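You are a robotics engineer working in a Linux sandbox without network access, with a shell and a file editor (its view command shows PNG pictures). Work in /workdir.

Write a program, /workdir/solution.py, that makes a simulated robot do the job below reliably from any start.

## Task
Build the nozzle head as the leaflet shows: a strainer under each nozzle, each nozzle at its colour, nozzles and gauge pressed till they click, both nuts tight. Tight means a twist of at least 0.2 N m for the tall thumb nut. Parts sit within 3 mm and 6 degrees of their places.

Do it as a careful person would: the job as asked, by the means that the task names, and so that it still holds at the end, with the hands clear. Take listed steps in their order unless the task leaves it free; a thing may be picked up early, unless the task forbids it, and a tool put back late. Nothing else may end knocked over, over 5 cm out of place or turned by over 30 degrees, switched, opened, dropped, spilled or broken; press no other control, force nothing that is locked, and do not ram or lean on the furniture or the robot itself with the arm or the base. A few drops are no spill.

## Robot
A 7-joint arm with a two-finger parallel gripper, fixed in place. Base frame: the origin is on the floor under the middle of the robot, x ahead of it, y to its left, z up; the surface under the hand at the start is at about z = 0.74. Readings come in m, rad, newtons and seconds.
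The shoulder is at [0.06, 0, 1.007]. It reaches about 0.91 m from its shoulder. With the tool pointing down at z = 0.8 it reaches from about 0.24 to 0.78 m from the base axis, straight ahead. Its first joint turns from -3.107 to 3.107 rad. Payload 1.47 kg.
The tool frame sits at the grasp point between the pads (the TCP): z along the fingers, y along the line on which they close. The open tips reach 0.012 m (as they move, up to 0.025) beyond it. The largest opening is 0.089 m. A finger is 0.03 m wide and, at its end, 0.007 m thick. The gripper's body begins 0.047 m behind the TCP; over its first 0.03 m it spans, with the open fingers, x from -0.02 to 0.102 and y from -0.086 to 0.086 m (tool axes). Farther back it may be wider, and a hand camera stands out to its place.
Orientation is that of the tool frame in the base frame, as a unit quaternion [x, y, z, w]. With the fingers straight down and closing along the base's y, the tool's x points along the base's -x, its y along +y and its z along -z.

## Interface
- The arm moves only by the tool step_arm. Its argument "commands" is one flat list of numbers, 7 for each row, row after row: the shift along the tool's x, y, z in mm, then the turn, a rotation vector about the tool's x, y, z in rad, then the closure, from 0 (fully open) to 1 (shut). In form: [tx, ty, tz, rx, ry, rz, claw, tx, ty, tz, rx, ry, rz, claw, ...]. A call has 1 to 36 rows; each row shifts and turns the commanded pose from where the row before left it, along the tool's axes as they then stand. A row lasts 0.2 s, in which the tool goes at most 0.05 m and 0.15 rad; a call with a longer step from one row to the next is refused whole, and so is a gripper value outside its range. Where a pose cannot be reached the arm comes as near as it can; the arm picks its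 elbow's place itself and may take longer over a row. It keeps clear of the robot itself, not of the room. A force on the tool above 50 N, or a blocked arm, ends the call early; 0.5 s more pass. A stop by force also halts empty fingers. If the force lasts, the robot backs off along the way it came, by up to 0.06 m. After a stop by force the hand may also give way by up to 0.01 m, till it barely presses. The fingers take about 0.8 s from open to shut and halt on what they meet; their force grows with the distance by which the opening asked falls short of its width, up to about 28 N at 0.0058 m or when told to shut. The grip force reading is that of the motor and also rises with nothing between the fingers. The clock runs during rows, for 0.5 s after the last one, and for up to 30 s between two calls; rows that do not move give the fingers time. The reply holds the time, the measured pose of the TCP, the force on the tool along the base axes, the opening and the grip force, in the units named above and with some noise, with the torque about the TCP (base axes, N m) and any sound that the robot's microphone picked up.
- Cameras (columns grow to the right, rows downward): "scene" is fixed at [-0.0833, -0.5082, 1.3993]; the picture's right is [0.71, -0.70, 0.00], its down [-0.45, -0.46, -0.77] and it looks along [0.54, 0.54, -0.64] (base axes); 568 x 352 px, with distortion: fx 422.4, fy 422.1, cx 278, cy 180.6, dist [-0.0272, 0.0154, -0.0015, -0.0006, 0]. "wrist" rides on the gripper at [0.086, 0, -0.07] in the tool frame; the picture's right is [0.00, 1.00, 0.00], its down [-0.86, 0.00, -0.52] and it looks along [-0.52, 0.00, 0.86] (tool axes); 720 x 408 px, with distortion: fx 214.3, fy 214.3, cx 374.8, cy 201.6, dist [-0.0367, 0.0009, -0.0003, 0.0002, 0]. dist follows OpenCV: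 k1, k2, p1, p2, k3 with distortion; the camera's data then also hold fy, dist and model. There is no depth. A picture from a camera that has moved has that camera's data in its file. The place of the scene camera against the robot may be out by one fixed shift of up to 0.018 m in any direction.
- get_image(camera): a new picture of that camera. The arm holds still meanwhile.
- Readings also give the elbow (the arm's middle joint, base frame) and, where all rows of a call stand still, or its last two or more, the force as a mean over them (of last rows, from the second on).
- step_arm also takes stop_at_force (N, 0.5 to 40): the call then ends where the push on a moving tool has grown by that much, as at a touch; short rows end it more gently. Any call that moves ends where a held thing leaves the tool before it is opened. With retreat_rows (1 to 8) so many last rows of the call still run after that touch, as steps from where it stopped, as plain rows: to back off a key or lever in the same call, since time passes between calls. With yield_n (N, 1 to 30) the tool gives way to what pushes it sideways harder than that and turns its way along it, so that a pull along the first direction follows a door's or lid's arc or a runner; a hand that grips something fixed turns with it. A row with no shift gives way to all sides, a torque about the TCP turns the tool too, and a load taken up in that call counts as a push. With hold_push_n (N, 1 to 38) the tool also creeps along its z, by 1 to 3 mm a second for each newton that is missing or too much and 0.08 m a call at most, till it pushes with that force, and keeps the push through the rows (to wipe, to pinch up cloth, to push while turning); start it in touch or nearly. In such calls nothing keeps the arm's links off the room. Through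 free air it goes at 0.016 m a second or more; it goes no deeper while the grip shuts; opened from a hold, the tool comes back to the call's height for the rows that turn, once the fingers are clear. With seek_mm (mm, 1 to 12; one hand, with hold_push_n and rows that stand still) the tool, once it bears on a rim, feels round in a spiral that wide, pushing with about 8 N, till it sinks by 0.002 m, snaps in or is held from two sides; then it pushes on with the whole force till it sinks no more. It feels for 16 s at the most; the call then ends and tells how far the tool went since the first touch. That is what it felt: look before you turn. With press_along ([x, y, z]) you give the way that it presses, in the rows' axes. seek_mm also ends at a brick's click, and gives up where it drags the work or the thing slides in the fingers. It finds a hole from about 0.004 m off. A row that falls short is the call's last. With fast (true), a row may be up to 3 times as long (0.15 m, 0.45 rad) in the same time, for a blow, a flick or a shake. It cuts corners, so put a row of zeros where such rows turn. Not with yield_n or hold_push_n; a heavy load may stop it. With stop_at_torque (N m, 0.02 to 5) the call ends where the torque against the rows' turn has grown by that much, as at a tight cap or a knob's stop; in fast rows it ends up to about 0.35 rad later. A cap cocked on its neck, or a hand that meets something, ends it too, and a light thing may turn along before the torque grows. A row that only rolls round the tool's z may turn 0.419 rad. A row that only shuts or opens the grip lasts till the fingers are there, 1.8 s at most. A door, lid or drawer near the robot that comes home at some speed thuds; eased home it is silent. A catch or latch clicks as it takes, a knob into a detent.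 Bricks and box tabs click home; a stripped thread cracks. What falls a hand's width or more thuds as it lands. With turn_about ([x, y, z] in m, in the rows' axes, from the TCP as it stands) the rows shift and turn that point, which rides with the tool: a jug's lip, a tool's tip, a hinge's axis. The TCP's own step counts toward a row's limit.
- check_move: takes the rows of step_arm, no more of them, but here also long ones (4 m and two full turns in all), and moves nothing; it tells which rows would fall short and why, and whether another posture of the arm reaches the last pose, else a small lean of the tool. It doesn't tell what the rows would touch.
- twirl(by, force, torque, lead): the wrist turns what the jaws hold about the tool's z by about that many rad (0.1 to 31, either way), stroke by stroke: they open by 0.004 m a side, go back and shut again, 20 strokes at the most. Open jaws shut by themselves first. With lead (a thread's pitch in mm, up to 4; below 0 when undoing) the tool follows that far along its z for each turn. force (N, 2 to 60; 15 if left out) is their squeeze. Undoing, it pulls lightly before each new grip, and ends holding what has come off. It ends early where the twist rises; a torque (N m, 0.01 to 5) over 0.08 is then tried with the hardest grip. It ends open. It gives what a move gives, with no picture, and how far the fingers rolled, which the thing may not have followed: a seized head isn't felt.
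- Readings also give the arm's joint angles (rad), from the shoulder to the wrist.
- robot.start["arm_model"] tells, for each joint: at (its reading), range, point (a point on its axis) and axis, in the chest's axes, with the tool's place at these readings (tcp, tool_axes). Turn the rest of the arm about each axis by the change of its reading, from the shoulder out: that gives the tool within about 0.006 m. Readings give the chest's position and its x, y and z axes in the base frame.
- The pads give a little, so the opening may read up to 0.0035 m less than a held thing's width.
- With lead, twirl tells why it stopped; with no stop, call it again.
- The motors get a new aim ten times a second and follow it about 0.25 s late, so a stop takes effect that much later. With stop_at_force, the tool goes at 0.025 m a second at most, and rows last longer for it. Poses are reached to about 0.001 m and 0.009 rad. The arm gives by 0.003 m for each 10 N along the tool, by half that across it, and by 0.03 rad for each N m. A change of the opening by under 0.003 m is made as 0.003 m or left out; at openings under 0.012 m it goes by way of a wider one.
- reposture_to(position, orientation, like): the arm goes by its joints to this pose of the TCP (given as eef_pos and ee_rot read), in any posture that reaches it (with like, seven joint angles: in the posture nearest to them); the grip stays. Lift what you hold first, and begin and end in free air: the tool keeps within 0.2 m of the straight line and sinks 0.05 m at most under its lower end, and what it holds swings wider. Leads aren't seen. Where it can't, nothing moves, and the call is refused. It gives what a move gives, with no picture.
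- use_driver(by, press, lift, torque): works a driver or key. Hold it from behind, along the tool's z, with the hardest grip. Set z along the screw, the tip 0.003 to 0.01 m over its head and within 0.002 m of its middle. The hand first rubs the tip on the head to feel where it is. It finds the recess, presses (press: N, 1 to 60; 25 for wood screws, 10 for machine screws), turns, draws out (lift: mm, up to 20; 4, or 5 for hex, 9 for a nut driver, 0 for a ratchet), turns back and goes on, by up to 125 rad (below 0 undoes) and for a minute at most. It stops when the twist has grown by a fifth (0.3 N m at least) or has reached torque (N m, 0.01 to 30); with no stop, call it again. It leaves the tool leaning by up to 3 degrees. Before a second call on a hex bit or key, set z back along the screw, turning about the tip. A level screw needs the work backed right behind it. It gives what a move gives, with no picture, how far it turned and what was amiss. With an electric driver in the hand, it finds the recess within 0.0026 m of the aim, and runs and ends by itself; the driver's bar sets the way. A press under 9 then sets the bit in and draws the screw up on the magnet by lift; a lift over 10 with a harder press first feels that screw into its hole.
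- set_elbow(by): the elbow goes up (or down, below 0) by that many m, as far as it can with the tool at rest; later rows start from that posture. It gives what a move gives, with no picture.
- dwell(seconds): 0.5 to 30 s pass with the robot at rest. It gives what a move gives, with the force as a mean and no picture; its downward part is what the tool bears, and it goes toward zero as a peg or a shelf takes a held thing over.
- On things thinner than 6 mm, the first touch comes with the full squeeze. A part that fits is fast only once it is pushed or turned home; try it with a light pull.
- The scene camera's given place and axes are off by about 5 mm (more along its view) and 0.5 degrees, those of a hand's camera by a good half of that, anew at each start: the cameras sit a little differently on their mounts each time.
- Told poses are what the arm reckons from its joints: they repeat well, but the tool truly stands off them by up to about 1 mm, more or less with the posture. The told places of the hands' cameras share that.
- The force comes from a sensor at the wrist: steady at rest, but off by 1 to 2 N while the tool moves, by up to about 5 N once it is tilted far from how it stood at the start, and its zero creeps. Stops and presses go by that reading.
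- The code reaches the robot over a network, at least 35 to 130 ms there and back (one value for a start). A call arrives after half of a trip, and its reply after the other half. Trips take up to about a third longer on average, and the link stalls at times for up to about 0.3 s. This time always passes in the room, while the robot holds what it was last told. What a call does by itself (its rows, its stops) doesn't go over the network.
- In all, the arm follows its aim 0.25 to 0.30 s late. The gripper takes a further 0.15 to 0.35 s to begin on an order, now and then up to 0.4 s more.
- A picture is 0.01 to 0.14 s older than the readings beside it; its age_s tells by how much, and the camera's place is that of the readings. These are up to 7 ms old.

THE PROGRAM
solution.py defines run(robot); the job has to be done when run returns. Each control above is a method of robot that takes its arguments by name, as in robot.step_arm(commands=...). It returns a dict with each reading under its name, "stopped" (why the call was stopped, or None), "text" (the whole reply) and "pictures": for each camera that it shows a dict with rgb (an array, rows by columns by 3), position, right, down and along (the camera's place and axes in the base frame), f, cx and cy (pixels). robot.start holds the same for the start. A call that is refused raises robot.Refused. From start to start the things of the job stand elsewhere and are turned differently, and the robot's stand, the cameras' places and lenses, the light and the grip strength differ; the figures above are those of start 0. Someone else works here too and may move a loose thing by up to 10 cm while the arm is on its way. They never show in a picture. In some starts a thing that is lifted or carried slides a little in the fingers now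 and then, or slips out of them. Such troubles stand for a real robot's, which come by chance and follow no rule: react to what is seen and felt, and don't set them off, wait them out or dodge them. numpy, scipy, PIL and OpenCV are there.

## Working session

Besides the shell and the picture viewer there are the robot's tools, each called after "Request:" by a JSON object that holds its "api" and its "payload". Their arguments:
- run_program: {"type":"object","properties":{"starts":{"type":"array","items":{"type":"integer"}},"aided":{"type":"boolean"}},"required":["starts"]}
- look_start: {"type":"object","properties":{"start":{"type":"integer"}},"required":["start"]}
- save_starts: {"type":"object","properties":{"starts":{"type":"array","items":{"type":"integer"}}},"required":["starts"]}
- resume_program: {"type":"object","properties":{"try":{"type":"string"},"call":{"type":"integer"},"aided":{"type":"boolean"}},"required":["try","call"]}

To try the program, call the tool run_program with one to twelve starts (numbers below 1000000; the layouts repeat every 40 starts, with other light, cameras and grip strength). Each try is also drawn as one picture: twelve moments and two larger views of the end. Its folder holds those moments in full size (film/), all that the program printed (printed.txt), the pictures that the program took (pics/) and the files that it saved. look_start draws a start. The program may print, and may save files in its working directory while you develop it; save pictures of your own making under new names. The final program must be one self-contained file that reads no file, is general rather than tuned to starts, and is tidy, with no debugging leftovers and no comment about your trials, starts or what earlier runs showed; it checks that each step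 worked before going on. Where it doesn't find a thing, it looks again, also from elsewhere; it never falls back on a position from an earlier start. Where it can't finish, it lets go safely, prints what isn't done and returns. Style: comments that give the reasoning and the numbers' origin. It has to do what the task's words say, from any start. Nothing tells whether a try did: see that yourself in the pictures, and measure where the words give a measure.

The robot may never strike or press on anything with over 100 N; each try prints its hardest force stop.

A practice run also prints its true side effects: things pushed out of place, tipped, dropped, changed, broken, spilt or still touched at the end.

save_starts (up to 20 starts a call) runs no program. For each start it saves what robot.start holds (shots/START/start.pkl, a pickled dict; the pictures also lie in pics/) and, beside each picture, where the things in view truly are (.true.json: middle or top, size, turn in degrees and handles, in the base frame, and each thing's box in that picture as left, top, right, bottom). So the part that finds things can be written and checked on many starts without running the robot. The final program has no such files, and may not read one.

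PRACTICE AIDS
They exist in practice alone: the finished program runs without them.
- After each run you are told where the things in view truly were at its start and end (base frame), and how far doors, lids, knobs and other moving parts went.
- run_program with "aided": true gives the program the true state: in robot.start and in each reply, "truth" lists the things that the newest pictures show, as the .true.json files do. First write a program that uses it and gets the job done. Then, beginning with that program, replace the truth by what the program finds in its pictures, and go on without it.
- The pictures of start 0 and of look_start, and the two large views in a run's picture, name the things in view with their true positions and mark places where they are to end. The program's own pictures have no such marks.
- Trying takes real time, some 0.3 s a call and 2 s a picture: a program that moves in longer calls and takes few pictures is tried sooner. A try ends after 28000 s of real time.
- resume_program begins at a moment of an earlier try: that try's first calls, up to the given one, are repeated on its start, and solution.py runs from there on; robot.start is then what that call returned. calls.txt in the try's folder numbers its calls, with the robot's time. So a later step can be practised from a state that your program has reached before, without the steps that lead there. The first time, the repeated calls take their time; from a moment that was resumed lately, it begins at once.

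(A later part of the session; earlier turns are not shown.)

```bash
cd /workdir && cat src/a_geometry.py src/b_things.py
```

```text
import itertools
import re
from dataclasses import dataclass
from functools import cached_property

import cv2
import numpy as np
from scipy.sparse.csgraph import shortest_path
from scipy.spatial.transform import Rotation

# ----------------------------------------------------------------------------------------------
# Geometry. Lengths are in mm, in the base frame's axes, from the point of the table's plane that
# lies under the shoulder. A pose is a 4x4 matrix, and most helpers also take stacks of them.
# ----------------------------------------------------------------------------------------------

ORIGIN = np.array([60.0, 0.0, 740.0])
X, Y, Z = np.eye(3)
deg = np.radians


def from_base(metres):
    return 1000.0 * np.asarray(metres) - ORIGIN


def wrap(angle):
    return (angle + np.pi) % (2 * np.pi) - np.pi


def shift(offset):
    offset = np.asarray(offset, float)
    pose = np.tile(np.eye(4), offset.shape[:-1] + (1, 1))
    pose[..., :3, 3] = offset
    return pose


def turn(axis, angle):
    """The pose that turns by the angle (or each of the angles) about a unit axis."""
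    skew = np.zeros((4, 4))
    skew[:3, :3] = np.cross(np.eye(3), axis)
    angle = np.asarray(angle, float)[..., None, None]
    return np.eye(4) + np.sin(angle) * skew + (1 - np.cos(angle)) * (skew @ skew)


def place(pose):
    return pose[..., :3, 3]


def heading(vector):
    return np.arctan2(vector[..., 1], vector[..., 0])


def is_upright(pose):
    """Whether the pose's z axis is vertical, either way up."""
    return abs(pose[2, 2]) > 0.999


def carry(pose, points):
    """Points given in a pose's own frame, as seen from outside."""
    return points @ np.swapaxes(pose[..., :3, :3], -1, -2) + pose[..., None, :3, 3]


def inverse(pose):
    return np.linalg.inv(pose)


def length(vectors):
    return np.linalg.norm(vectors, axis=-1)


def grid(*axes):
    """Every combination of the values, as one flat array for each axis."""
    return [a.ravel() for a in np.meshgrid(*axes, indexing="ij")]


def nudge(pivot, dx, dy, dyaw):
    """A slide over the table, with a turn about the vertical through the pivot."""
    slide = np.stack(np.broadcast_arrays(dx, dy, 0.0), -1)
    return shift(pivot + slide) @ turn(Z, dyaw) @ shift(-pivot)


def hand_down(azimuth, lean=0.0):
    """The tool pointing down, its camera looking toward the azimuth; a positive lean swings the
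    fingers that way too, and so brings the camera lower."""
    return turn(Z, azimuth) @ turn(Y, np.pi - np.asarray(lean))


def rod(colour, radius, z0, z1, x=0.0, sharp=True):
    """An upright cylinder. Sharp solids are exact enough for their edges to be measured."""
    return colour, (x, 0.0, (z0 + z1) / 2), (radius, radius, (z1 - z0) / 2), True, sharp


def disc(colour, radius, z, x=0.0, sharp=True):
    """A thin patch on a face, such as a hole's mouth. Of two, the smaller one shows."""
    return rod(colour, radius, z - 0.1 / radius, z + 0.1 / radius, x, sharp)


def box(colour, xs, ys, zs, sharp=True):
    low, high = np.array([xs, ys, zs], float).T
    return colour, tuple((low + high) / 2), tuple((high - low) / 2), False, sharp


class Shape:
    """A union of coloured boxes and upright cylinders, for both seeing and avoiding a thing."""

    def __init__(self, *solids):
        self.solids = solids
        self.colour, self.centre, self.half, self.round, self.sharp = map(np.array, zip(*solids))
        self.low = (self.centre - self.half).min(0)
        self.high = (self.centre + self.half).max(0)
        self.middle = (self.low + self.high) / 2
        self.radius = length(self.high - self.low) / 2
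        self.frame = np.stack(grid(*np.linspace(self.low, self.high, 3).T), 1)  # points of its bounding box

    def joined(self, other, offset):
        return Shape(*self.solids, *((colour, centre + offset, *more) for colour, centre, *more in other.solids))

    def distance(self, points):
        """The signed distance from points in the shape's frame to its surface."""
        offset = np.abs(points[:, None] - self.centre)
        out = offset - self.half
        radial = np.hypot(offset[..., 0], offset[..., 1]) - self.half[:, 0]
        out[..., 0] = np.where(self.round, radial, out[..., 0])
        out[..., 1] = np.where(self.round, -np.inf, out[..., 1])
        return (length(np.maximum(out, 0)) + np.minimum(out.max(-1), 0)).min(1)

    def cast(self, eye, rays):
        """For rays from the eye: the solid that each meets first (or -1), and after how many
        ray lengths."""
        start = np.reshape(eye, (-1, 1, 3)) - self.centre
        rays = np.where(np.abs(rays) < 1e-9, 1e-9, rays)[:, None]
        halfway, span = -start / rays, self.half / np.abs(rays)
        enter, leave = (halfway - span).max(-1), (halfway + span).min(-1)
        flat = (rays[..., :2] ** 2).sum(-1)
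        nearest = -(start * rays)[..., :2].sum(-1) / flat
        chord = nearest ** 2 - ((start[..., :2] ** 2).sum(-1) - self.half[:, 0] ** 2) / flat
        root = np.sqrt(np.maximum(chord, 0))
        enter = np.where(self.round, np.maximum(enter, nearest - root), enter)
        leave = np.where(self.round, np.minimum(leave, nearest + root), leave)
        enter = np.where(enter < leave, enter, np.inf)
        depth = enter.min(1)
        return np.where(np.isfinite(depth), enter.argmin(1), -1), depth

    def edges(self, eye, spacing):
        """Points on the rims, side outlines and box edges of the sharp solids, with tangents."""
        points, tangents = [], []

        def line(a, b):
            count = int(length(b - a) / (2 * spacing))
            points.append(a + np.outer((np.arange(count) + 0.5) / max(count, 1), b - a))
            tangents.append(np.tile((b - a) / length(b - a), (count, 1)))

        for centre, half, is_round in zip(*(a[self.sharp] for a in (self.centre, self.half, self.round))):
            if is_round:
                angles = np.linspace(0, 2 * np.pi, int(2 * np.pi * half[0] / spacing), endpoint=False)
                spokes = turn(Z, angles)[:, :3, 0]
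                for end in (1, -1) if half[2] > 0.1 else (1,):
                    points.append(centre + half[0] * spokes + end * half[2] * Z)
                    tangents.append(np.cross(Z, spokes))
                graze = np.arccos(min(1.0, half[0] / length((eye - centre)[:2])))
                for spoke in turn(Z, heading(eye - centre) + np.array([graze, -graze]))[:, :3, 0]:
                    line(centre + half * (spoke - Z), centre + half * (spoke + Z))
            else:
                for axis, a, b in itertools.product(range(3), (1, -1), (1, -1)):
                    if np.roll([1, a, b], axis)[2] < 0 and half[2] < 0.1:
                        continue
                    line(centre + half * np.roll([-1, a, b], axis), centre + half * np.roll([1, a, b], axis))
        return np.concatenate(points), np.concatenate(tangents)

    def lowest(self, pose):
        """The height of the lowest point of a level or round shape in a pose."""
        up = pose[..., 2, 2, None]
        rims = self.centre[:, 2] * up - self.half[:, 2] * np.abs(up)
        rims = rims - self.half[:, 0] * np.sqrt(np.maximum(1 - up ** 2, 0))
        return pose[..., 2, 3] + rims.min(-1)


# ----------------------------------------------------------------------------------------------
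# The things of the job. All sizes were measured in close, calibrated pictures of the hand camera.
# ----------------------------------------------------------------------------------------------

# Steel and a dial are white where they face the lamps above; elsewhere they take on any shade.
TABLE, DARK, GREY, WHITE, RED, GREEN, BLUE, YELLOW, SHADE, ANY, STEEL, DIAL = range(12)
NOZZLE_COLOURS = {"red": RED, "green": GREEN, "blue": BLUE, "yellow": YELLOW}

# The bar's frame: on the table, midway between the ports, x toward the gauge's socket.
PORTS = (-54.0, -18.0, 18.0, 54.0)
STUDS = (-94.0, 94.0)
SOCKET = 146.0
LABEL_Y, LABEL_Z = 22.0, 29.5
HALF_TURN = turn(Z, np.pi)
PORT_SLIPS = shift(np.outer([0, -36, 36], X))  # slid by one port, the bar looks much the same
BAR = Shape(
    box(DARK, (-110, 166), (-36, 36), (0, 6.3)),
    box(SHADE, (-110, 166), (-22, 22), (6.3, 41.4), sharp=False), box(GREY, (-110, 166), (-22, 22), (41.4, 41.5)),
    box(YELLOW, (-126, -110), (-8, 8), (17, 33), sharp=False),
    box(RED, (-132, -126), (-7, 7), (18, 32), sharp=False),
    rod(YELLOW, 10, 41.5, 59, SOCKET), disc(DARK, 4.7, 59, SOCKET),
    *(solid for x in PORTS for solid in (rod(GREY, 8.3, 41.5, 46.2, x, sharp=False),
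                                         disc(WHITE, 8.3, 46.2, x), disc(DARK, 6.25, 46.2, x))),
    *(solid for x in STUDS for solid in (rod(ANY, 7.5, 41.5, 48, x, sharp=False),
                                         rod(ANY, 4, 48, 73, x, sharp=False))))
PLATE = Shape(box(SHADE, (-106, 106), (-18, 18), (0, 7.9), sharp=False), box(DARK, (-106, 106), (-18, 18), (7.9, 8)),
              *(disc(SHADE, 10.75, 8, x) for x in PORTS), *(disc(ANY, 4.5, 8, x) for x in STUDS))
LEAFLET = Shape(box(WHITE, (-210, 210), (0, 3), (0, 297)))  # A3, on its lower edge
LEAFLET_LEAN = turn(X, deg(-27))
LEAFLET_BULK = Shape(box(ANY, (-213, 213), (-3, 175), (0, 300)))  # with the prop behind it
LEAFLET_OUTLINE = np.vstack([np.stack(grid(np.linspace(-216, 216, 15), [0], np.linspace(-3, 303, 11)), 1),
                             np.stack(grid(np.linspace(-216, 216, 15), [175], [88]), 1)])  # and the prop's foot

# Round parts stand on their frame's origin, the way up in which they are fitted.
STRAINER = Shape(rod(WHITE, 5.8, 0, 4.5), rod(DARK, 5.6, 4.5, 21.5), rod(WHITE, 5.8, 21.5, 26),
                 disc(DARK, 3.7, 0), disc(DARK, 3.7, 26))
# A bright mesh shows as white where it faces the lamps; against something dark, only the top shows.
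STRAINER_BRIGHT = Shape(rod(WHITE, 5.8, 0, 26), *STRAINER.solids[3:])
STRAINER_TOP = Shape(rod(ANY, 5.6, 0, 21.5), STRAINER.solids[2], STRAINER.solids[4])
NUT = Shape(rod(YELLOW, 8.3, 0, 15), rod(YELLOW, 13.2, 15, 26), disc(DARK, 4.2, 26), disc(DARK, 4.2, 0))
GAUGE = Shape(rod(YELLOW, 4, 0, 16), rod(YELLOW, 7.5, 16, 23), rod(STEEL, 20, 23, 39),
              disc(DIAL, 19.9, 39, sharp=False), disc(DIAL, 19.9, 23, sharp=False))


def nozzle_shape(colour):
    return Shape(rod(colour, 13, 0, 5.5), rod(colour, 10, 5.5, 28.5), disc(ANY, 8.5, 0),
                 rod(WHITE, 4, 28.5, 35), rod(WHITE, 2.5, 35, 41))


def dots(xs, ys):
    return np.stack(grid(xs, ys), 1).astype(float)


def ring(radius):
    return radius * turn(Z, deg(np.arange(0, 360, 45)))[:, :2, 0]


def blob(colour, z, radius, weight=1.0):
    """Marks for a patch of colour of about that radius, with none of it around."""
    return [(colour, weight, z, ring(0.6 * radius)), (colour, -weight, z, ring(1.5 * radius + 5))]


# Marks tell Chart.peaks how a thing looks from above: colour, weight, height and points in plan
# about its middle. The bar's hold with or without the plate on it.
BAR_MARKS = [(TABLE, -1, 20, dots(np.linspace(-117, 139, 8), [-20, 20])),
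             (TABLE, 1, 0, dots(np.linspace(-117, 139, 6), [-48, 48])),
             (WHITE, 0.5, 40, dots([103, 113, 143], [-15, 15])),
             (YELLOW, 1, 52, dots([123, 135], [-6, 6])), (YELLOW, 0.5, 20, dots([-138, -133], [0]))]
PLATE_MARKS = [(DARK, 1, 14, dots(np.linspace(-100, 100, 11), [-12, 12])),
               (DARK, -0.7, 14, dots(np.linspace(-100, 100, 6), [-25, 25])),
               (DARK, -0.3, 14, dots([-115, 115], [-10, 10]))]
LEAFLET_MARKS = [(TABLE, -1.5, 0, dots(np.linspace(-204, 204, 9), [5, 30, 70])),
                 (TABLE, 1, 0, dots(np.linspace(-204, 204, 9), [-6])),
                 (TABLE, 1, 0, dots([-218, 218], [5, 15, 25]))]


def resting(shape, tilt, height=0.0):
    """A thing tilted by that angle, on a surface that high, with its middle over the origin."""
    pose = turn(Y, tilt) @ shift(-shape.middle)
    return shift((height - shape.lowest(pose)) * Z) @ pose


@dataclass(eq=False)
class Thing:
    name: str
    shape: Shape
    marks: list = ()            # one set for each way in which it can show on a chart
    rests: list = ()            # the poses in which it comes to rest
    propped: list = ()          # poses in which it may roughly lie if it falls on something
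    standing: tuple = ()        # how it can look when it stands, if not just like its shape
    lying: tuple = ()           # and when it lies
    reversible: bool = False    # whether its two ends are alike
    sure: float = 0.4           # the least score that counts as seen from near by
    width: float = 0.0          # between the pads
    shank: tuple = ()           # the stretch of its axis where it is that wide
    floor: float = 1.5          # the fingers keep above this height on it while it is fitted
    slant: float = 0.0          # how far the hand may lean while it is fitted
    topple: float = -1.0        # up to this tilt it rights itself when let go on the table
    seat_z: float = 0.0         # its height on the bar once fitted
    entry: float = 0.0          # how far above that it can first touch
    block: float = 0.0          # the height of the block in which it may stand
    pose: np.ndarray = None     # where it was last seen
    seat: np.ndarray = None     # its place in the bar's frame
    offered: bool = False       # whether it has been brought down to its seat
    fumbled: bool = False       # whether the last grasp of it failed
    fitted: bool = False

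    def looks(self, pose):
        return (self.standing if is_upright(pose) else self.lying) or (self.shape,)

    @property
    def is_round(self):
        return self.shape.round.all()

    @property
    def is_polished(self):
        return STEEL in self.shape.colour

    @property
    def middle(self):
        return carry(self.pose, self.shape.middle[None])[0]

    @property
    def parking_tilts(self):
        """The tilts at which it may be let go on the table."""
        standing = np.unique(np.linspace(-self.topple, self.topple, 13)) if self.topple >= 0 else []
        lying = [np.arccos(rest[2, 2]) for rest in self.rests if not is_upright(rest)]
        if any(rest[2, 2] < -0.99 for rest in self.rests):
            lying += [deg(100), deg(110)]  # from its head it cannot be turned farther; it falls on its side
        return [*standing, *lying, *np.negative(lying)]

    @property
    def level(self):
        """The height of its lowest point."""
        return self.shape.lowest(self.pose)

    @property
    def spot(self):
        """The level frame on the table under its middle."""
        return shift(self.middle * (X + Y)) @ turn(Z, heading(self.pose[:3, 1]) - np.pi / 2)


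def rests(shape, *tilts):
    return [resting(shape, deg(tilt)) for tilt in tilts]


# A strainer stands on the table or 8 mm up in its block, and the gauge's block holds it as high.
# The odd tilts are those at which two rims touch the table. A part topples when its middle passes
# over the rim of its foot: 24 degrees for a strainer, 27 for a nut, 35 for a nozzle, and the
# gauge on its thin stem at once; a third is kept in hand.

def new_strainer():
    marks = [blob(WHITE, 26, 5.8) + blob(TABLE, 14, 5, -0.5),                   # standing on the table
             blob(WHITE, 34, 5.8) + [(DARK, 0.4, 16, ring(16))],                # in its block
             blob(TABLE, 6, 7, -1)]                                             # lying
    return Thing("strainer", STRAINER, marks, rests(STRAINER, 0, 90) + [resting(STRAINER, 0, 8)],
                 standing=(STRAINER, STRAINER_TOP), lying=(STRAINER, STRAINER_BRIGHT), reversible=True, sure=0.35,
                 width=11.6, shank=(0, 26), floor=15, slant=deg(36), topple=deg(16), seat_z=34, entry=12, block=16)


def new_nozzle(name):
    shape = nozzle_shape(NOZZLE_COLOURS[name])
    return Thing(name + " nozzle", shape, [blob(NOZZLE_COLOURS[name], 14, 11)], rests(shape, 0, 97), sure=0.5,
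                 width=20, shank=(5.5, 28.5), topple=deg(23), seat_z=42.3, entry=18)


def new_plate():
    return Thing("keeper plate", PLATE, [PLATE_MARKS], [resting(PLATE, 0, 12), resting(PLATE, 0)],
                 propped=rests(PLATE, -20, -8, 8, 20) + [resting(PLATE, 0, 25)], sure=0.3,
                 width=36, shank=(0, 8), floor=-3, slant=deg(11), topple=0.0, seat_z=48, entry=26)


def new_nut():
    return Thing("thumb nut", NUT, [blob(YELLOW, 20, 13)], rests(NUT, 0, 73, 90, 180), sure=0.5,
                 width=26.4, shank=(15, 26), floor=5, topple=deg(18), seat_z=56, entry=17)


def new_gauge():
    return Thing("gauge", GAUGE, [blob(WHITE, 40, 18), blob(WHITE, 26, 14)],
                 rests(GAUGE, 0, 55.5, 90, 180) + [resting(GAUGE, 0, 8)], sure=0.4,
                 width=40, shank=(23, 39), slant=deg(59), seat_z=46, entry=13, block=22)
```

```bash
cd /workdir && cat src/c_vision.py
```

```text
# ----------------------------------------------------------------------------------------------
# Seeing
# ----------------------------------------------------------------------------------------------

# Typical RGB against the table's, where there is one. Only the direction of the change across an
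# edge is used.
SWATCHES = np.array([(1, 1, 1), (0.25, 0.28, 0.38), (0.95, 1.05, 1.35), (1.3, 1.4, 1.7), (1.1, 0.3, 0.3),
                     (0.25, 0.7, 0.45), (0.2, 0.5, 1.2), (1.2, 0.95, 0.35), (0.15, 0.1, 0.03), *[(np.nan,) * 3] * 3])


def tone_of(rgb):
    """For each pixel: log(R/G), log(B/G) and its log brightness."""
    logs = np.log(rgb.astype(np.float32) + 4)  # the 4 keeps grain in the blacks from looking coloured
    return np.stack([logs[..., 0] - logs[..., 1], logs[..., 2] - logs[..., 1], logs.mean(-1)], -1)


def ramp(values, zero, one):
    return np.clip((values - zero) / (one - zero), 0, 1)


def colours_of(red, blue, light):
    """How much each pixel is of each colour, from 0 to 1. The three parts of the tone come less
    the table's, which takes out the camera's cast and exposure. The ramps span the gaps between
    the tones that the parts show, lit and shaded. Brass pales where it is brightly lit."""
    lit = ramp(light, -2.4, -1.9)
    white = ramp(light + 2 * blue, 0.05, 0.35) * ramp(blue, -0.02, 0.05) * ramp(np.abs(red), 0.3, 0.2)
    return {TABLE: (ramp(np.abs(red - 0.01), 0.10, 0.05) * ramp(np.abs(blue + 0.04), 0.14, 0.09)
                    * ramp(np.abs(light + 0.2), 0.7, 0.45)),
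            DARK: ramp(light, -0.25, -0.85),
            WHITE: white,
            RED: ramp(red, 0.4, 0.7) * ramp(blue, -1.4, -1.0) * lit,
            GREEN: ramp(red, -0.25, -0.45) * ramp(blue, 0.25, 0.1) * lit,
            BLUE: ramp(blue, 0.33, 0.5) * ramp(red, -0.1, -0.25) * lit,
            YELLOW: (ramp(0.5 * light - blue, 0.17, 0.33) * ramp(blue, -0.04, -0.12)
                     * ramp(np.abs(red - 0.15), 0.35, 0.25))}


def sample(image, pixels):
    """The image at any array of pixel positions; 0 outside it."""
    flat = np.clip(pixels, -9, 9999).astype(np.float32).reshape(-1, pixels.shape[-2], 2)
    values = cv2.remap(image, flat, None, cv2.INTER_LINEAR)
    return values.reshape(pixels.shape[:-1] + image.shape[2:]).astype(np.float32)


class Camera:
    """What all pictures of the hand camera share: its true seat on the mount, and the table's hue."""

    def __init__(self):
        self.mount, self.table_hue, self.table_light = np.eye(4), None, None

    def learn_table(self, views):
        """The table is the yellowest of the large areas: start among the pixels with least blue
        and move to the nearest peak of hues."""
        tones = np.concatenate([tone_of(view.rgb[::4, ::4])[view.clear[::4, ::4] > 0] for view in views])
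        hues = tones[tones[:, 2] > 4.3, :2]
        self.table_hue = np.median(hues[hues[:, 1] < np.percentile(hues[:, 1], 25)], 0)
        for _ in range(10):
            self.table_hue = hues[length(hues - self.table_hue) < 0.05].mean(0)
        self.table_light = np.median(tones[length(tones[:, :2] - self.table_hue) < 0.04, 2])


class View:
    """One picture, undistorted and split into colours. `blind` holds spheres that block the view."""

    def __init__(self, camera, picture, blind):
        self.camera = camera
        self.lens = np.array([[picture["f"], 0, picture["cx"]], [0, picture["fy"], picture["cy"]], [0, 0, 1.0]])
        self.told = shift(from_base(picture["position"]))
        self.told[:3, :3] = np.array([picture["right"], picture["down"], picture["along"]]).T
        height, width = picture["rgb"].shape[:2]
        maps = cv2.initUndistortRectifyMap(self.lens, np.array(picture["dist"]), None, self.lens,
                                           (width, height), cv2.CV_32FC1)
        self.rgb = cv2.remap(picture["rgb"], *maps, cv2.INTER_CUBIC)

        self.clear = np.zeros((height, width), np.uint8)
        self.clear[2:int(0.85 * height), 2:-2] = 255  # the gripper's body fills the last rows
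        for *centre, radius in blind[carry(inverse(self.pose), blind[:, :3])[:, 2] > 15]:
            self.hide(centre + (radius + 2.5) * BALL)
        self.past_hand = self.clear.copy()

    @cached_property
    def colours(self):
        """The share of each colour in each pixel. The exposure is read off the table."""
        camera, tone = self.camera, tone_of(self.rgb)
        tone[..., :2] -= camera.table_hue
        on_table = (length(tone[..., :2]) < 0.04) & (np.abs(tone[..., 2] - camera.table_light) < 0.5)
        tone[..., 2] -= np.median(tone[on_table, 2]) if on_table.mean() > 0.05 else camera.table_light
        return {colour: (255 * share).astype(np.uint8) for colour, share in colours_of(*cv2.split(tone)).items()}

    @property
    def pose(self):
        return self.told @ self.camera.mount

    def project(self, points, mount=None):
        local = carry(inverse(self.pose if mount is None else self.told @ mount), points) @ self.lens.T
        return local[..., :2] / np.maximum(local[..., 2:], 1e-3)

    def hide(self, points):
        """Rules out the pixels that a convex body with these points covers."""
        ahead = points[carry(inverse(self.pose), points)[:, 2] > 12]
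        if len(ahead) > 2:
            cv2.fillConvexPoly(self.clear, cv2.convexHull(self.project(ahead).astype(np.int32)), 0)

    def sees(self, points):
        return sample(self.clear, self.project(points)) / 255

    def edges(self, shape, pose, reach):
        """Looks for the shape's visible colour edges within `reach` pixels of where they should be.
        Gives the shape's points, the picture's normals and pixels for them, and weights."""
        eye = place(inverse(pose) @ self.pose)
        points, tangents = shape.edges(eye, 1.5)
        across = np.cross(points - eye, tangents)
        across *= 0.5 / length(across)[:, None]
        before, after = (shape.cast(eye, points + side * across - eye)[0] for side in (-1, 1))
        colour = np.append(shape.colour, TABLE)
        keep = (colour[before] != colour[after]) & (colour[before] != ANY) & (colour[after] != ANY)
        keep &= shape.cast(eye, points - eye)[1] > 1 - 1.0 / length(points - eye)
        keep &= sample(self.past_hand, self.project(carry(pose, points))) > 254
        if keep.sum() < 2:
            return np.zeros((0, 3)), np.zeros((0, 2)), np.zeros((0, 2)), np.zeros(0)
        points, tangents, across = points[keep], tangents[keep], across[keep]
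        change = SWATCHES[colour[after[keep]]] - SWATCHES[colour[before[keep]]]

        pixels = self.project(carry(pose, points))
        along = self.project(carry(pose, points + 0.1 * tangents)) - pixels
        along /= length(along)[:, None] + 1e-9
        normals = along[:, ::-1] * [1, -1]
        normals *= np.sign(((self.project(carry(pose, points + across)) - pixels) * normals).sum(1))[:, None]
        steps = np.arange(-reach - 1, reach + 1.01, 0.5)
        line = pixels[:, None] + steps[:, None] * normals[:, None]
        profile = sum(sample(self.rgb, line + k * along[:, None]) for k in (-1, 0, 1)) / 3
        rise = profile[:, 2:] - profile[:, :-2]
        slope = (rise * (change / length(change)[:, None])[:, None]).sum(2)
        slope = np.where(np.isnan(slope), length(rise), slope)
        left, middle, right, steps = slope[:, :-2], slope[:, 1:-1], slope[:, 2:], steps[2:-2]
        peaks = np.where((middle >= left) & (middle > right), middle, 0)
        best = np.arange(len(points)), (peaks * np.exp(-0.5 * (steps / reach) ** 2)).argmax(1)
        bend = np.minimum(left[best] - 2 * middle[best] + right[best], -1e-6)
        offsets = steps[best[1]] + np.clip(0.25 * (left[best] - right[best]) / bend, -0.5, 0.5)
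        # Grain alone gives slopes of a few grey levels a pixel; a clean edge gives 30 and more.
        return points, normals, pixels + offsets[:, None] * normals, np.clip((peaks[best] - 6) / 24, 0, 1)


BALL = np.array([d / length(np.array(d)) for d in itertools.product((-1, 0, 1), repeat=3) if any(d)])
WIDE_REACHES = (8, 6, 4, 3, 2, 1.5, 1.5)


def refine(shape, pose, views, reaches=(4, 3, 2, 1.5, 1.5), also=None):
    """Slides and turns a thing on the table until its edges lie on those in the pictures (robust
    Gauss-Newton). It can also fit the thing's height and "tilt", or the camera's "mount". Gives a
    score and the pose. The score is the share of the edges that were found within a pixel, taken in
    the direction in which it is least: a long thing that is slid along itself still matches most."""
    camera, pivot = views[0].camera, carry(pose, shape.middle[None])[0]
    more = {None: [], "tilt": [1, 1, 10, 0.15, 0.1, 0.01], "mount": [4, 4, 4, 0.01, 0.01, 0.01]}[also]
    spread = np.array([5, 5, max(0.05, 5 / shape.radius), *more])
    first_mount, values = camera.mount, np.zeros(len(spread))

    def unpack(values):
        moved, change = nudge(pivot, *values[:3]) @ pose, np.eye(4)
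        if also:
            change[:3, 3], change[:3, :3] = values[3:6], Rotation.from_rotvec(values[6:]).as_matrix()
        return (moved @ change, first_mount) if also == "tilt" else (moved, first_mount @ change)

    def misses(values):
        moved, mount = unpack(values)
        return np.concatenate([((view.project(carry(moved, points), mount) - pixels) * normals).sum(1)
                               for view, (points, normals, pixels, _) in zip(views, marks)])

    for reach in reaches:
        marks = [view.edges(shape, unpack(values)[0], reach) for view in views]
        strength, miss = np.concatenate([mark[3] for mark in marks]), misses(values)
        rates = np.array([(misses(values + 0.01 * unit) - miss) / 0.01 for unit in np.diag(spread)]).T
        step = np.zeros(len(spread))
        for softness in reach * np.array([2, 1, 0.5, 0.3, 0.3, 0.3, 0.3]):
            weights = strength / (1 + ((miss + rates @ step) / softness) ** 2) ** 2
            step = np.linalg.solve((rates.T * weights) @ rates + np.eye(len(spread)),
                                   -(rates.T * weights) @ miss - values / spread)
        values = values + step * spread
        camera.mount = unpack(values)[1]
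    found = (strength > 0.2) & (np.abs(misses(values)) < 1)
    moves = rates[:, :2 if shape.round.all() else 3]
    # The 250 stands for about ten more edges that were not found, so that a few prove nothing.
    shares = np.linalg.solve(moves.T @ moves + 250 * np.eye(moves.shape[1]), (moves.T * found) @ moves)
    return np.linalg.eigvals(shares).real.min(), unpack(values)[0]


def template(shape, eye, up):
    """How a round part stands out, seen from the eye: points in its frame and, for each colour,
    weights that are positive on its solids of that colour and negative just around them."""
    sight = shape.middle - eye
    across = np.cross(sight, Z + 1e-4 * X)
    axes = np.array([across, np.cross(across, sight)])
    axes /= length(axes)[:, None]
    half = np.abs((shape.frame - shape.middle) @ axes.T).max(0) + 3
    spacing = np.sqrt(half.prod() * 4 / 1100)
    u, v = (np.arange(-h, h, spacing) for h in half)
    points = shape.middle + np.stack(grid(u, v), 1) @ axes
    solid, depth = shape.cast(eye, points - eye)
    colour = np.append(shape.colour, TABLE)[solid]
    shiny = colour >= STEEL
    if shiny.any():
        hits = eye + (points[shiny] - eye) * depth[shiny, None]
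        colour[shiny] = np.where(shape.distance(hits + up) > 0.4, WHITE, ANY)
    solid[colour == ANY] = -1
    weights, total = {}, 1e-6
    for index in np.unique(solid[solid >= 0]):
        inside = solid == index
        own = colour[inside][0]
        near = cv2.dilate(inside.reshape(len(u), -1).astype(np.uint8), np.ones((5, 5), np.uint8)).ravel() > 0
        around = near & (colour != own) & (colour != ANY)
        # By the root of the area, so that a tip or a hole still has a say beside a large body.
        say = np.sqrt(inside.sum())
        weights[own] = weights.get(own, 0) + say * (inside / inside.sum() - around / max(around.sum(), 1))
        total += say
    return points, {colour: w / total for colour, w in weights.items()}


def likeness(shape, pose, view, moves):
    """How well the picture shows the part in its pose, after each of some small moves; 1 at best."""
    points, weights = template(shape, place(inverse(pose) @ view.pose), pose[2, :3])
    pixels = view.project(carry(moves @ pose, points))
    return sum((sample(view.colours[colour], pixels) @ w for colour, w in weights.items()), np.zeros(len(moves))) / 255


def align(part, pose, views, steps, rise=False):
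    """Climbs to the best mean likeness by sliding the part, turning it if it lies and, with rise,
    raising or lowering it. Of three views the worst is left out, as something may be in the way."""
    shape, score = part.shape, 0.0
    for step in steps:
        spread = step * np.array([-1, 0, 1])
        dx, dy, dz, dyaw = grid(spread, spread, spread if rise else [0],
                                [0] if is_upright(pose) else spread / shape.radius)
        moves = shift(np.outer(dz, Z)) @ nudge(carry(pose, shape.middle[None])[0], dx, dy, dyaw)
        scores = np.array([[likeness(look, pose, view, moves) for view in views] for look in part.looks(pose)])
        scores = np.sort(scores, 1)[:, int(len(views) == 3):].mean(1).max(0)
        score, pose = scores.max(), moves[scores.argmax()] @ pose
    return score, pose


def settle(part, pose, views, rise=False):
    """The score and pose of a round part that should show within a few mm of that pose. Colours
    alone tell little about polished steel, so there the edges have half the say."""
    score, pose = align(part, pose, views, (2, 2, 1, 1, 0.5, 0.5, 0.25), rise)
    if part.is_polished:
        share, pose = refine(part.shape, pose, views)
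        score = (score + share) / 2
    return score, pose


def best_views(views, points, count):
    """The nearest views that show these points well."""
    shares = np.array([view.sees(points).mean() for view in views])
    costs = np.array([length(place(view.pose) - points.mean(0)) for view in views]) / (shares + 1e-3) ** 3
    return [views[k] for k in np.argsort(costs)[:count] if shares[k] > 0.1 and costs[k] < 4 * costs.min()]


def best_of(finds):
    return max(finds, key=lambda find: find[0])


def recognise(thing, guess, views):
    """The best account of the pictures near a guess, over all the ways in which the thing can
    rest: a score and a pose. The guess is a level frame under the thing's middle. If it lies above
    the table, the height is fitted too, and that freedom costs some of the score."""
    shape, raised = thing.shape, guess[2, 3] > 1
    views = best_views(views, carry(guess @ thing.rests[0], shape.frame), 3 + thing.is_polished)
    if not views:
        return 0.0, guess @ thing.rests[0]
    if not thing.is_round:
        finals = [refine(look, guess @ rest, views, WIDE_REACHES)
                  for rest in thing.rests for look in thing.looks(guess)]
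        if raised or best_of(finals)[0] < 0.5:
            for propped in thing.propped:
                score, pose = refine(shape, guess @ propped, views, (14, 10, *WIDE_REACHES), "tilt")
                finals.append((score - 0.15, pose))
        return best_of(finals)
    finals, strides = [], shape.radius / np.array([4, 4, 4, 8, 12])
    for rest in thing.rests:
        yaws = [0.0] if is_upright(rest) else deg(np.arange(0, 180 if thing.reversible else 360, 30))
        tries = sorted((align(thing, guess @ turn(Z, yaw) @ rest, views, strides) for yaw in yaws),
                       key=lambda find: -find[0])
        finals += [settle(thing, pose, views, raised) for _, pose in tries[:2]]
    score, pose = best_of(finals)
    return score - 0.1 * raised, pose


def follow(thing, pose, view):
    """The score and pose of a thing that should show within a few mm of that pose."""
    if thing.is_round and not thing.is_polished:
        return settle(thing, pose, [view])
    return best_of(refine(look, pose, [view]) for look in thing.looks(pose))


def calibrate(poses, views):
    """Seen from all sides, the bar tells how the camera truly sits on the hand. Of the poses that
    the bar may have, the one that fits best is kept. Gives its score and that pose."""
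    camera, fits = views[0].camera, []
    for pose in poses:
        camera.mount = np.eye(4)
        fits.append((*refine(BAR, pose, views, WIDE_REACHES, "mount"), camera.mount))
    score, pose, camera.mount = best_of(fits)
    return score, pose


def read_labels(bar, views):
    """The colours of the labels on the bar's flank, port by port, or None if they are in doubt."""
    votes = np.zeros((len(PORTS), len(NOZZLE_COLOURS)))
    for view, side in itertools.product(views, (-1, 1)):
        eye = place(inverse(bar.pose) @ view.pose)
        for port, x in enumerate(PORTS):
            if side * eye[1] - LABEL_Y > 0.15 * length(eye - x * X):
                patch = np.stack(grid(x + np.arange(-10, 11, 2), [side * LABEL_Y], LABEL_Z + np.arange(-3, 4)), 1)
                points = carry(bar.pose, patch)
                votes[port] += [(sample(view.colours[colour], view.project(points)) * view.sees(points)).mean() / 255
                                for colour in NOZZLE_COLOURS.values()]
    orders = sorted(itertools.permutations(range(len(PORTS))), key=lambda order: -np.trace(votes[:, order]))
    best, next_best = (np.trace(votes[:, order]) for order in orders[:2])
    return [list(NOZZLE_COLOURS)[k] for k in orders[0]] if best - next_best > 0.3 + 0.1 * best else None


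class Chart:
    """Pictures laid over each other on level planes. What truly lies in a plane falls on the same
    cell in all of them; the rest is smeared."""
    CELL = 2.5
    LOW, HIGH = np.array([-300.0, -750.0]), np.array([950.0, 950.0])
    SIZE = tuple(((HIGH - LOW) / CELL).astype(int))

    def __init__(self, views):
        self.views, self.layers = views, {}

    @classmethod
    def spots(cls, rows, columns):
        return np.stack([cls.LOW[0] + cls.CELL * columns, cls.LOW[1] + cls.CELL * rows, 0.0 * rows], -1)

    @classmethod
    def cells(cls, points):
        return (points[..., :2] - cls.LOW) / cls.CELL

    @classmethod
    def warp(cls, view, image, z):
        plane = np.array([[cls.CELL, 0, cls.LOW[0]], [0, cls.CELL, cls.LOW[1]], [0, 0, z], [0, 0, 1]])
        to_pixel = view.lens @ inverse(view.pose)[:3] @ plane
        warped = cv2.warpPerspective(image, to_pixel, cls.SIZE, flags=cv2.INTER_LINEAR | cv2.WARP_INVERSE_MAP)
        return warped.astype(np.float32) / 255

    @classmethod
    def nearness(cls, view):
        """How much a view has to say about each cell: most under the camera, nothing behind it."""
        x, y = (cls.LOW[k] + cls.CELL * np.arange(cls.SIZE[k], dtype=np.float32) - view.pose[k, 3] for k in (0, 1))
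        x, y, height = x[None].astype(np.float32), y[:, None].astype(np.float32), float(view.pose[2, 3])
        a, b, c = view.pose[:3, 2].tolist()
        return (a * x + b * y > c * height) * (200 ** 2 / (x * x + y * y + height ** 2)) ** 2

    def layer(self, colour, z):
        if (colour, z) not in self.layers:
            total, weight = 0.0, 1e-4
            for view in self.views:
                say = self.warp(view, view.clear, z) * self.nearness(view)
                total, weight = total + say * self.warp(view, view.colours[colour], z), weight + say
            self.layers[colour, z] = total / weight
        return self.layers[colour, z]

    def peaks(self, marks, floor, allowed, count, apart, yaws):
        """The best of the allowed places for a thing with these marks, as level frames on a floor
        of that height."""
        best, best_yaw = np.full(self.SIZE[::-1], -9, np.float32), np.zeros(self.SIZE[::-1])
        pad = int(max(length(points).max() for *_, points in marks) / self.CELL) + 2
        padded = [np.pad(cv2.blur(self.layer(colour, floor + z), (3, 3)), pad) * (weight / len(points))
                  for colour, weight, z, points in marks]
        for yaw in yaws:
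            score = np.zeros_like(best)
            for layer, (*_, points) in zip(padded, marks):
                for i, j in pad + np.round(points @ turn(Z, yaw)[:2, :2].T / self.CELL).astype(int):
                    score += layer[j:j + self.SIZE[1], i:i + self.SIZE[0]]
            best_yaw[score > best] = yaw
            best = np.maximum(best, score)
        best[~allowed], found = -9, []
        while len(found) < count and best.max() > 0.1:
            row, column = np.unravel_index(best.argmax(), best.shape)
            found.append(shift(self.spots(row, column) + floor * Z) @ turn(Z, best_yaw[row, column]))
            cv2.circle(best, (int(column), int(row)), int(apart / self.CELL), -9, -1)
        return found
```

```bash
cd /workdir && cat src/d_arm.py
```

```text
# ----------------------------------------------------------------------------------------------
# The arm
# ----------------------------------------------------------------------------------------------

FULL_GAP = 88.8
CAMERA = np.array([86.0, 0.0, -70.0])


class Trouble(Exception):
    """A step did not work out; the caller looks again and tries anew, or gives up."""


class Missing(Exception):
    """The job cannot be finished."""


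def tip_reach(gap):
    """How far the fingertips stand beyond the TCP; they swing on links (read off the hand camera)."""
    return np.interp(gap, [0, 13, 26, 44, 62, 88.8], [24.6, 25.2, 25.1, 23.7, 20.2, 12.3])


def hand_spheres(gap):
    """The hand as rows of x, y, z and radius in the tool frame: the data sheet's sizes, and the
    camera, its stalk and the box opposite as the scene camera shows them."""
    tip, pad = tip_reach(gap), gap / 2
    spheres = [(92, 0, -81, 21), (60, 0, -110, 12), (-45, 0, -112, 22), (-45, 0, -140, 22),
               (0, 0, -135, 42), (0, 0, -180, 45), (0, 0, -220, 48)]
    for side in (1, -1):
        spheres += [(x, side * (pad + y), tip, 0) for x in (-15, 15) for y in (0, 7)]
        spheres += [(x, side * (pad + 3.5), tip - z, 3.5) for x in (-11.5, -4, 4, 11.5) for z in (3.5, 12)]
        spheres += [(x, side * (pad + 5.5), tip - z, 5.5) for x in (-9.5, 0, 9.5) for z in (23, 33)]
        spheres += [(x, side * (pad + 9), tip - 46, 9) for x in (-7, 7)]
        spheres += [(0, side * (pad + 17), tip - 63, 15), (0, side * (45 + pad / 2), -64, 18),
                    (0, side * 12, -68, 22), (0, side * 35, -68, 22), (0, side * 18, -100, 33)]
    return np.array(spheres, float)


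def thing_spheres(shape, pose):
    """Spheres along a thing's longest side that roughly cover it."""
    size = shape.high - shape.low
    radius = np.sort(size)[1] / 2
    along = np.linspace(-1, 1, int(size.max() / radius) + 1) * (size.max() / 2 - 0.7 * radius)
    centres = shape.middle + np.outer(along, np.eye(3)[size.argmax()])
    return np.c_[carry(pose, centres), np.full(len(along), 1.1 * radius)]


class Kinematics:
    """The arm's model from robot.start, for stacks of postures."""

    def __init__(self, start):
        model, chest = start["arm_model"], np.array(start["chest axes"]).T
        base = np.array(start["chest position"])
        self.zero = np.array(model["at"])
        self.limits = np.array(model["range"])
        self.points = from_base(np.array(model["point"]) @ chest.T + base)
        self.axes = np.array(model["axis"]) @ chest.T
        self.axes /= length(self.axes)[:, None]
        self.tool = shift(from_base(chest @ model["tcp"] + base))
        self.tool[:3, :3] = Rotation.from_matrix(chest @ np.array(model["tool_axes"]).T).as_matrix()

    def forward(self, joints):
        """The tool's poses, and a point on each joint's axis with that axis."""
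        link, points, axes = np.tile(np.eye(4), (len(joints), 1, 1)), [], []
        for point, axis, angle in zip(self.points, self.axes, (joints - self.zero).T):
            points.append(link[:, :3, :3] @ point + place(link))
            axes.append(link[:, :3, :3] @ axis)
            link = link @ shift(point) @ turn(axis, angle) @ shift(-point)
        return link @ self.tool, np.stack(points, 1), np.stack(axes, 1)

    def solve(self, poses):
        """Postures with the elbow straight up (third joint at 0), and which of them are sound."""
        bearing = heading(place(poses))
        joints = np.tile([0.0, 0.3, 0.0, 1.9, 0.0, 1.0, 0.0], (len(poses), 1))
        joints[:, 0] = bearing
        joints[:, 6] = wrap(bearing - heading(poses[:, :3, 1]) - np.pi / 2)
        lever = 300.0  # mm of miss that count as much as one radian
        for _ in range(25):
            tool, points, axes = self.forward(joints)
            twist = Rotation.from_matrix(poses[:, :3, :3] @ np.swapaxes(tool[:, :3, :3], 1, 2)).as_rotvec()
            miss = np.hstack([(place(poses) - place(tool)) / lever, twist])
            if length(miss).max() < 1e-4:
                break
            rates = np.concatenate([np.cross(axes, place(tool)[:, None] - points) / lever, axes], 2)
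            rates[:, 2] = 0
            normal = np.swapaxes(rates, 1, 2) @ rates + 1e-3 * np.eye(6)
            step = (rates @ np.linalg.solve(normal, miss[..., None]))[..., 0]
            joints += step / np.maximum(1, np.abs(step).max(1, keepdims=True) / 0.4)
        joints[:, 6] = wrap(joints[:, 6])
        # Near a stop of the roll, a stretched elbow or a straight wrist, the arm swings its elbow
        # about on its own, so such postures are left out.
        low, high = self.limits.T + [[0.03], [-0.03]]
        low[[3, 4, 5, 6]], high[[4, 6]] = (0.55, -1.9, 0.25, -2.8), (1.9, 2.8)
        return joints, (length(miss) < 1e-3) & ((joints > low) & (joints < high)).all(1)


class Arm:
    """The robot's controls in this file's units. Rows are relative to the commanded pose, which
    is therefore tracked as `aim`, beside the measured `pose`."""

    def __init__(self, robot):
        self.robot = robot
        self.kinematics = Kinematics(robot.start)
        self.closure, self.snapped = 0.0, False
        self.read(robot.start)
        self.aim = self.pose

    def read(self, reply):
        self.pose = shift(from_base(reply["eef_pos"]))
        self.pose[:3, :3] = Rotation.from_quat(reply["ee_rot"]).as_matrix()
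        self.joints = np.array(reply["joint angles"])
        self.gap = 1000.0 * reply["finger_gap"]
        self.snapped |= bool(re.search(r"heard:.*(snap|click)", reply["text"]))
        return reply

    def call(self, control, **arguments):
        try:
            return self.read(getattr(self.robot, control)(**arguments))
        except self.robot.Refused as refusal:
            raise Trouble(f"the arm refused a move ({refusal})") from None

    def rows(self, moves, **options):
        commands = [float(value) for move in moves for value in (*move, self.closure)]
        reply = self.call("step_arm", commands=commands, **options)
        self.aim = shift(place(self.pose) - place(self.aim)) @ self.aim
        return reply

    def slide(self, offset, yaw=0.0, touch=None, step=15.0):
        """A straight move, with a turn about the vertical. With touch (N) it ends on contact.
        Says whether it was cut short."""
        count = int(np.clip(np.ceil(max(length(offset) / step, abs(yaw) / 0.1)), 1, 36))
        shares = np.linspace(0, 1, count + 1)
        poses = shift(np.outer(shares, offset)) @ nudge(place(self.aim), 0, 0, yaw * shares) @ self.aim
        steps = inverse(poses[:-1]) @ poses[1:]
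        moves = np.hstack([place(steps), Rotation.from_matrix(steps[:, :3, :3]).as_rotvec()])
        self.aim = poses[-1]
        return bool(self.rows(moves, **({"stop_at_force": touch} if touch else {}))["stopped"])

    def slide_to(self, pose, **options):
        """Goes by the measured pose, which takes out the arm's standing error."""
        yaw = wrap(heading(pose[:3, 1]) - heading(self.pose[:3, 1]))
        return self.slide(place(pose) - place(self.pose), yaw, **options)

    def push_down(self, force, seconds, **options):
        down = self.aim[:3, :3].T @ -Z
        return self.rows([np.zeros(6)] * int(5 * seconds), hold_push_n=force,
                         press_along=down.tolist(), **options)

    def open_to(self, gap):
        closure = float(np.clip(1 - gap / FULL_GAP, 0, 1))
        if abs(closure - self.closure) > 0.01:
            self.closure = closure
            self.rows([np.zeros(6)])

    def twirl(self, **options):
        reply = self.call("twirl", **options)
        self.aim, self.closure = self.pose, float(np.clip(1 - self.gap / FULL_GAP, 0, 1))
        return reply

    def swing(self, joints, pose, hop=1.0):
        """A move by the joints. Long ones are refused, so they go in hops of so many radians (more
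        for the roll), and in shorter ones after a refusal."""
        hops = int(np.ceil((np.abs(joints - self.joints) / [1, 1, 1, 1, 1, 1, 1.7]).max() / hop + 1e-6))
        postures = np.linspace(self.joints, joints, hops + 1)[1:]
        for posture, target in zip(postures, [*self.kinematics.forward(postures)[0][:-1], pose]):
            try:
                reply = self.call("reposture_to", position=((place(target) + ORIGIN) / 1000).tolist(),
                                  orientation=Rotation.from_matrix(target[:3, :3]).as_quat().tolist(),
                                  like=posture.tolist())
            except Trouble:
                if hop < 0.3:
                    raise
                return self.swing(joints, pose, hop / 2)
            self.aim = target
            if reply["stopped"] or length(place(self.pose) - place(target)) > 4:
                self.aim = self.pose
                raise Trouble(reply["stopped"] or "a move fell short")
```

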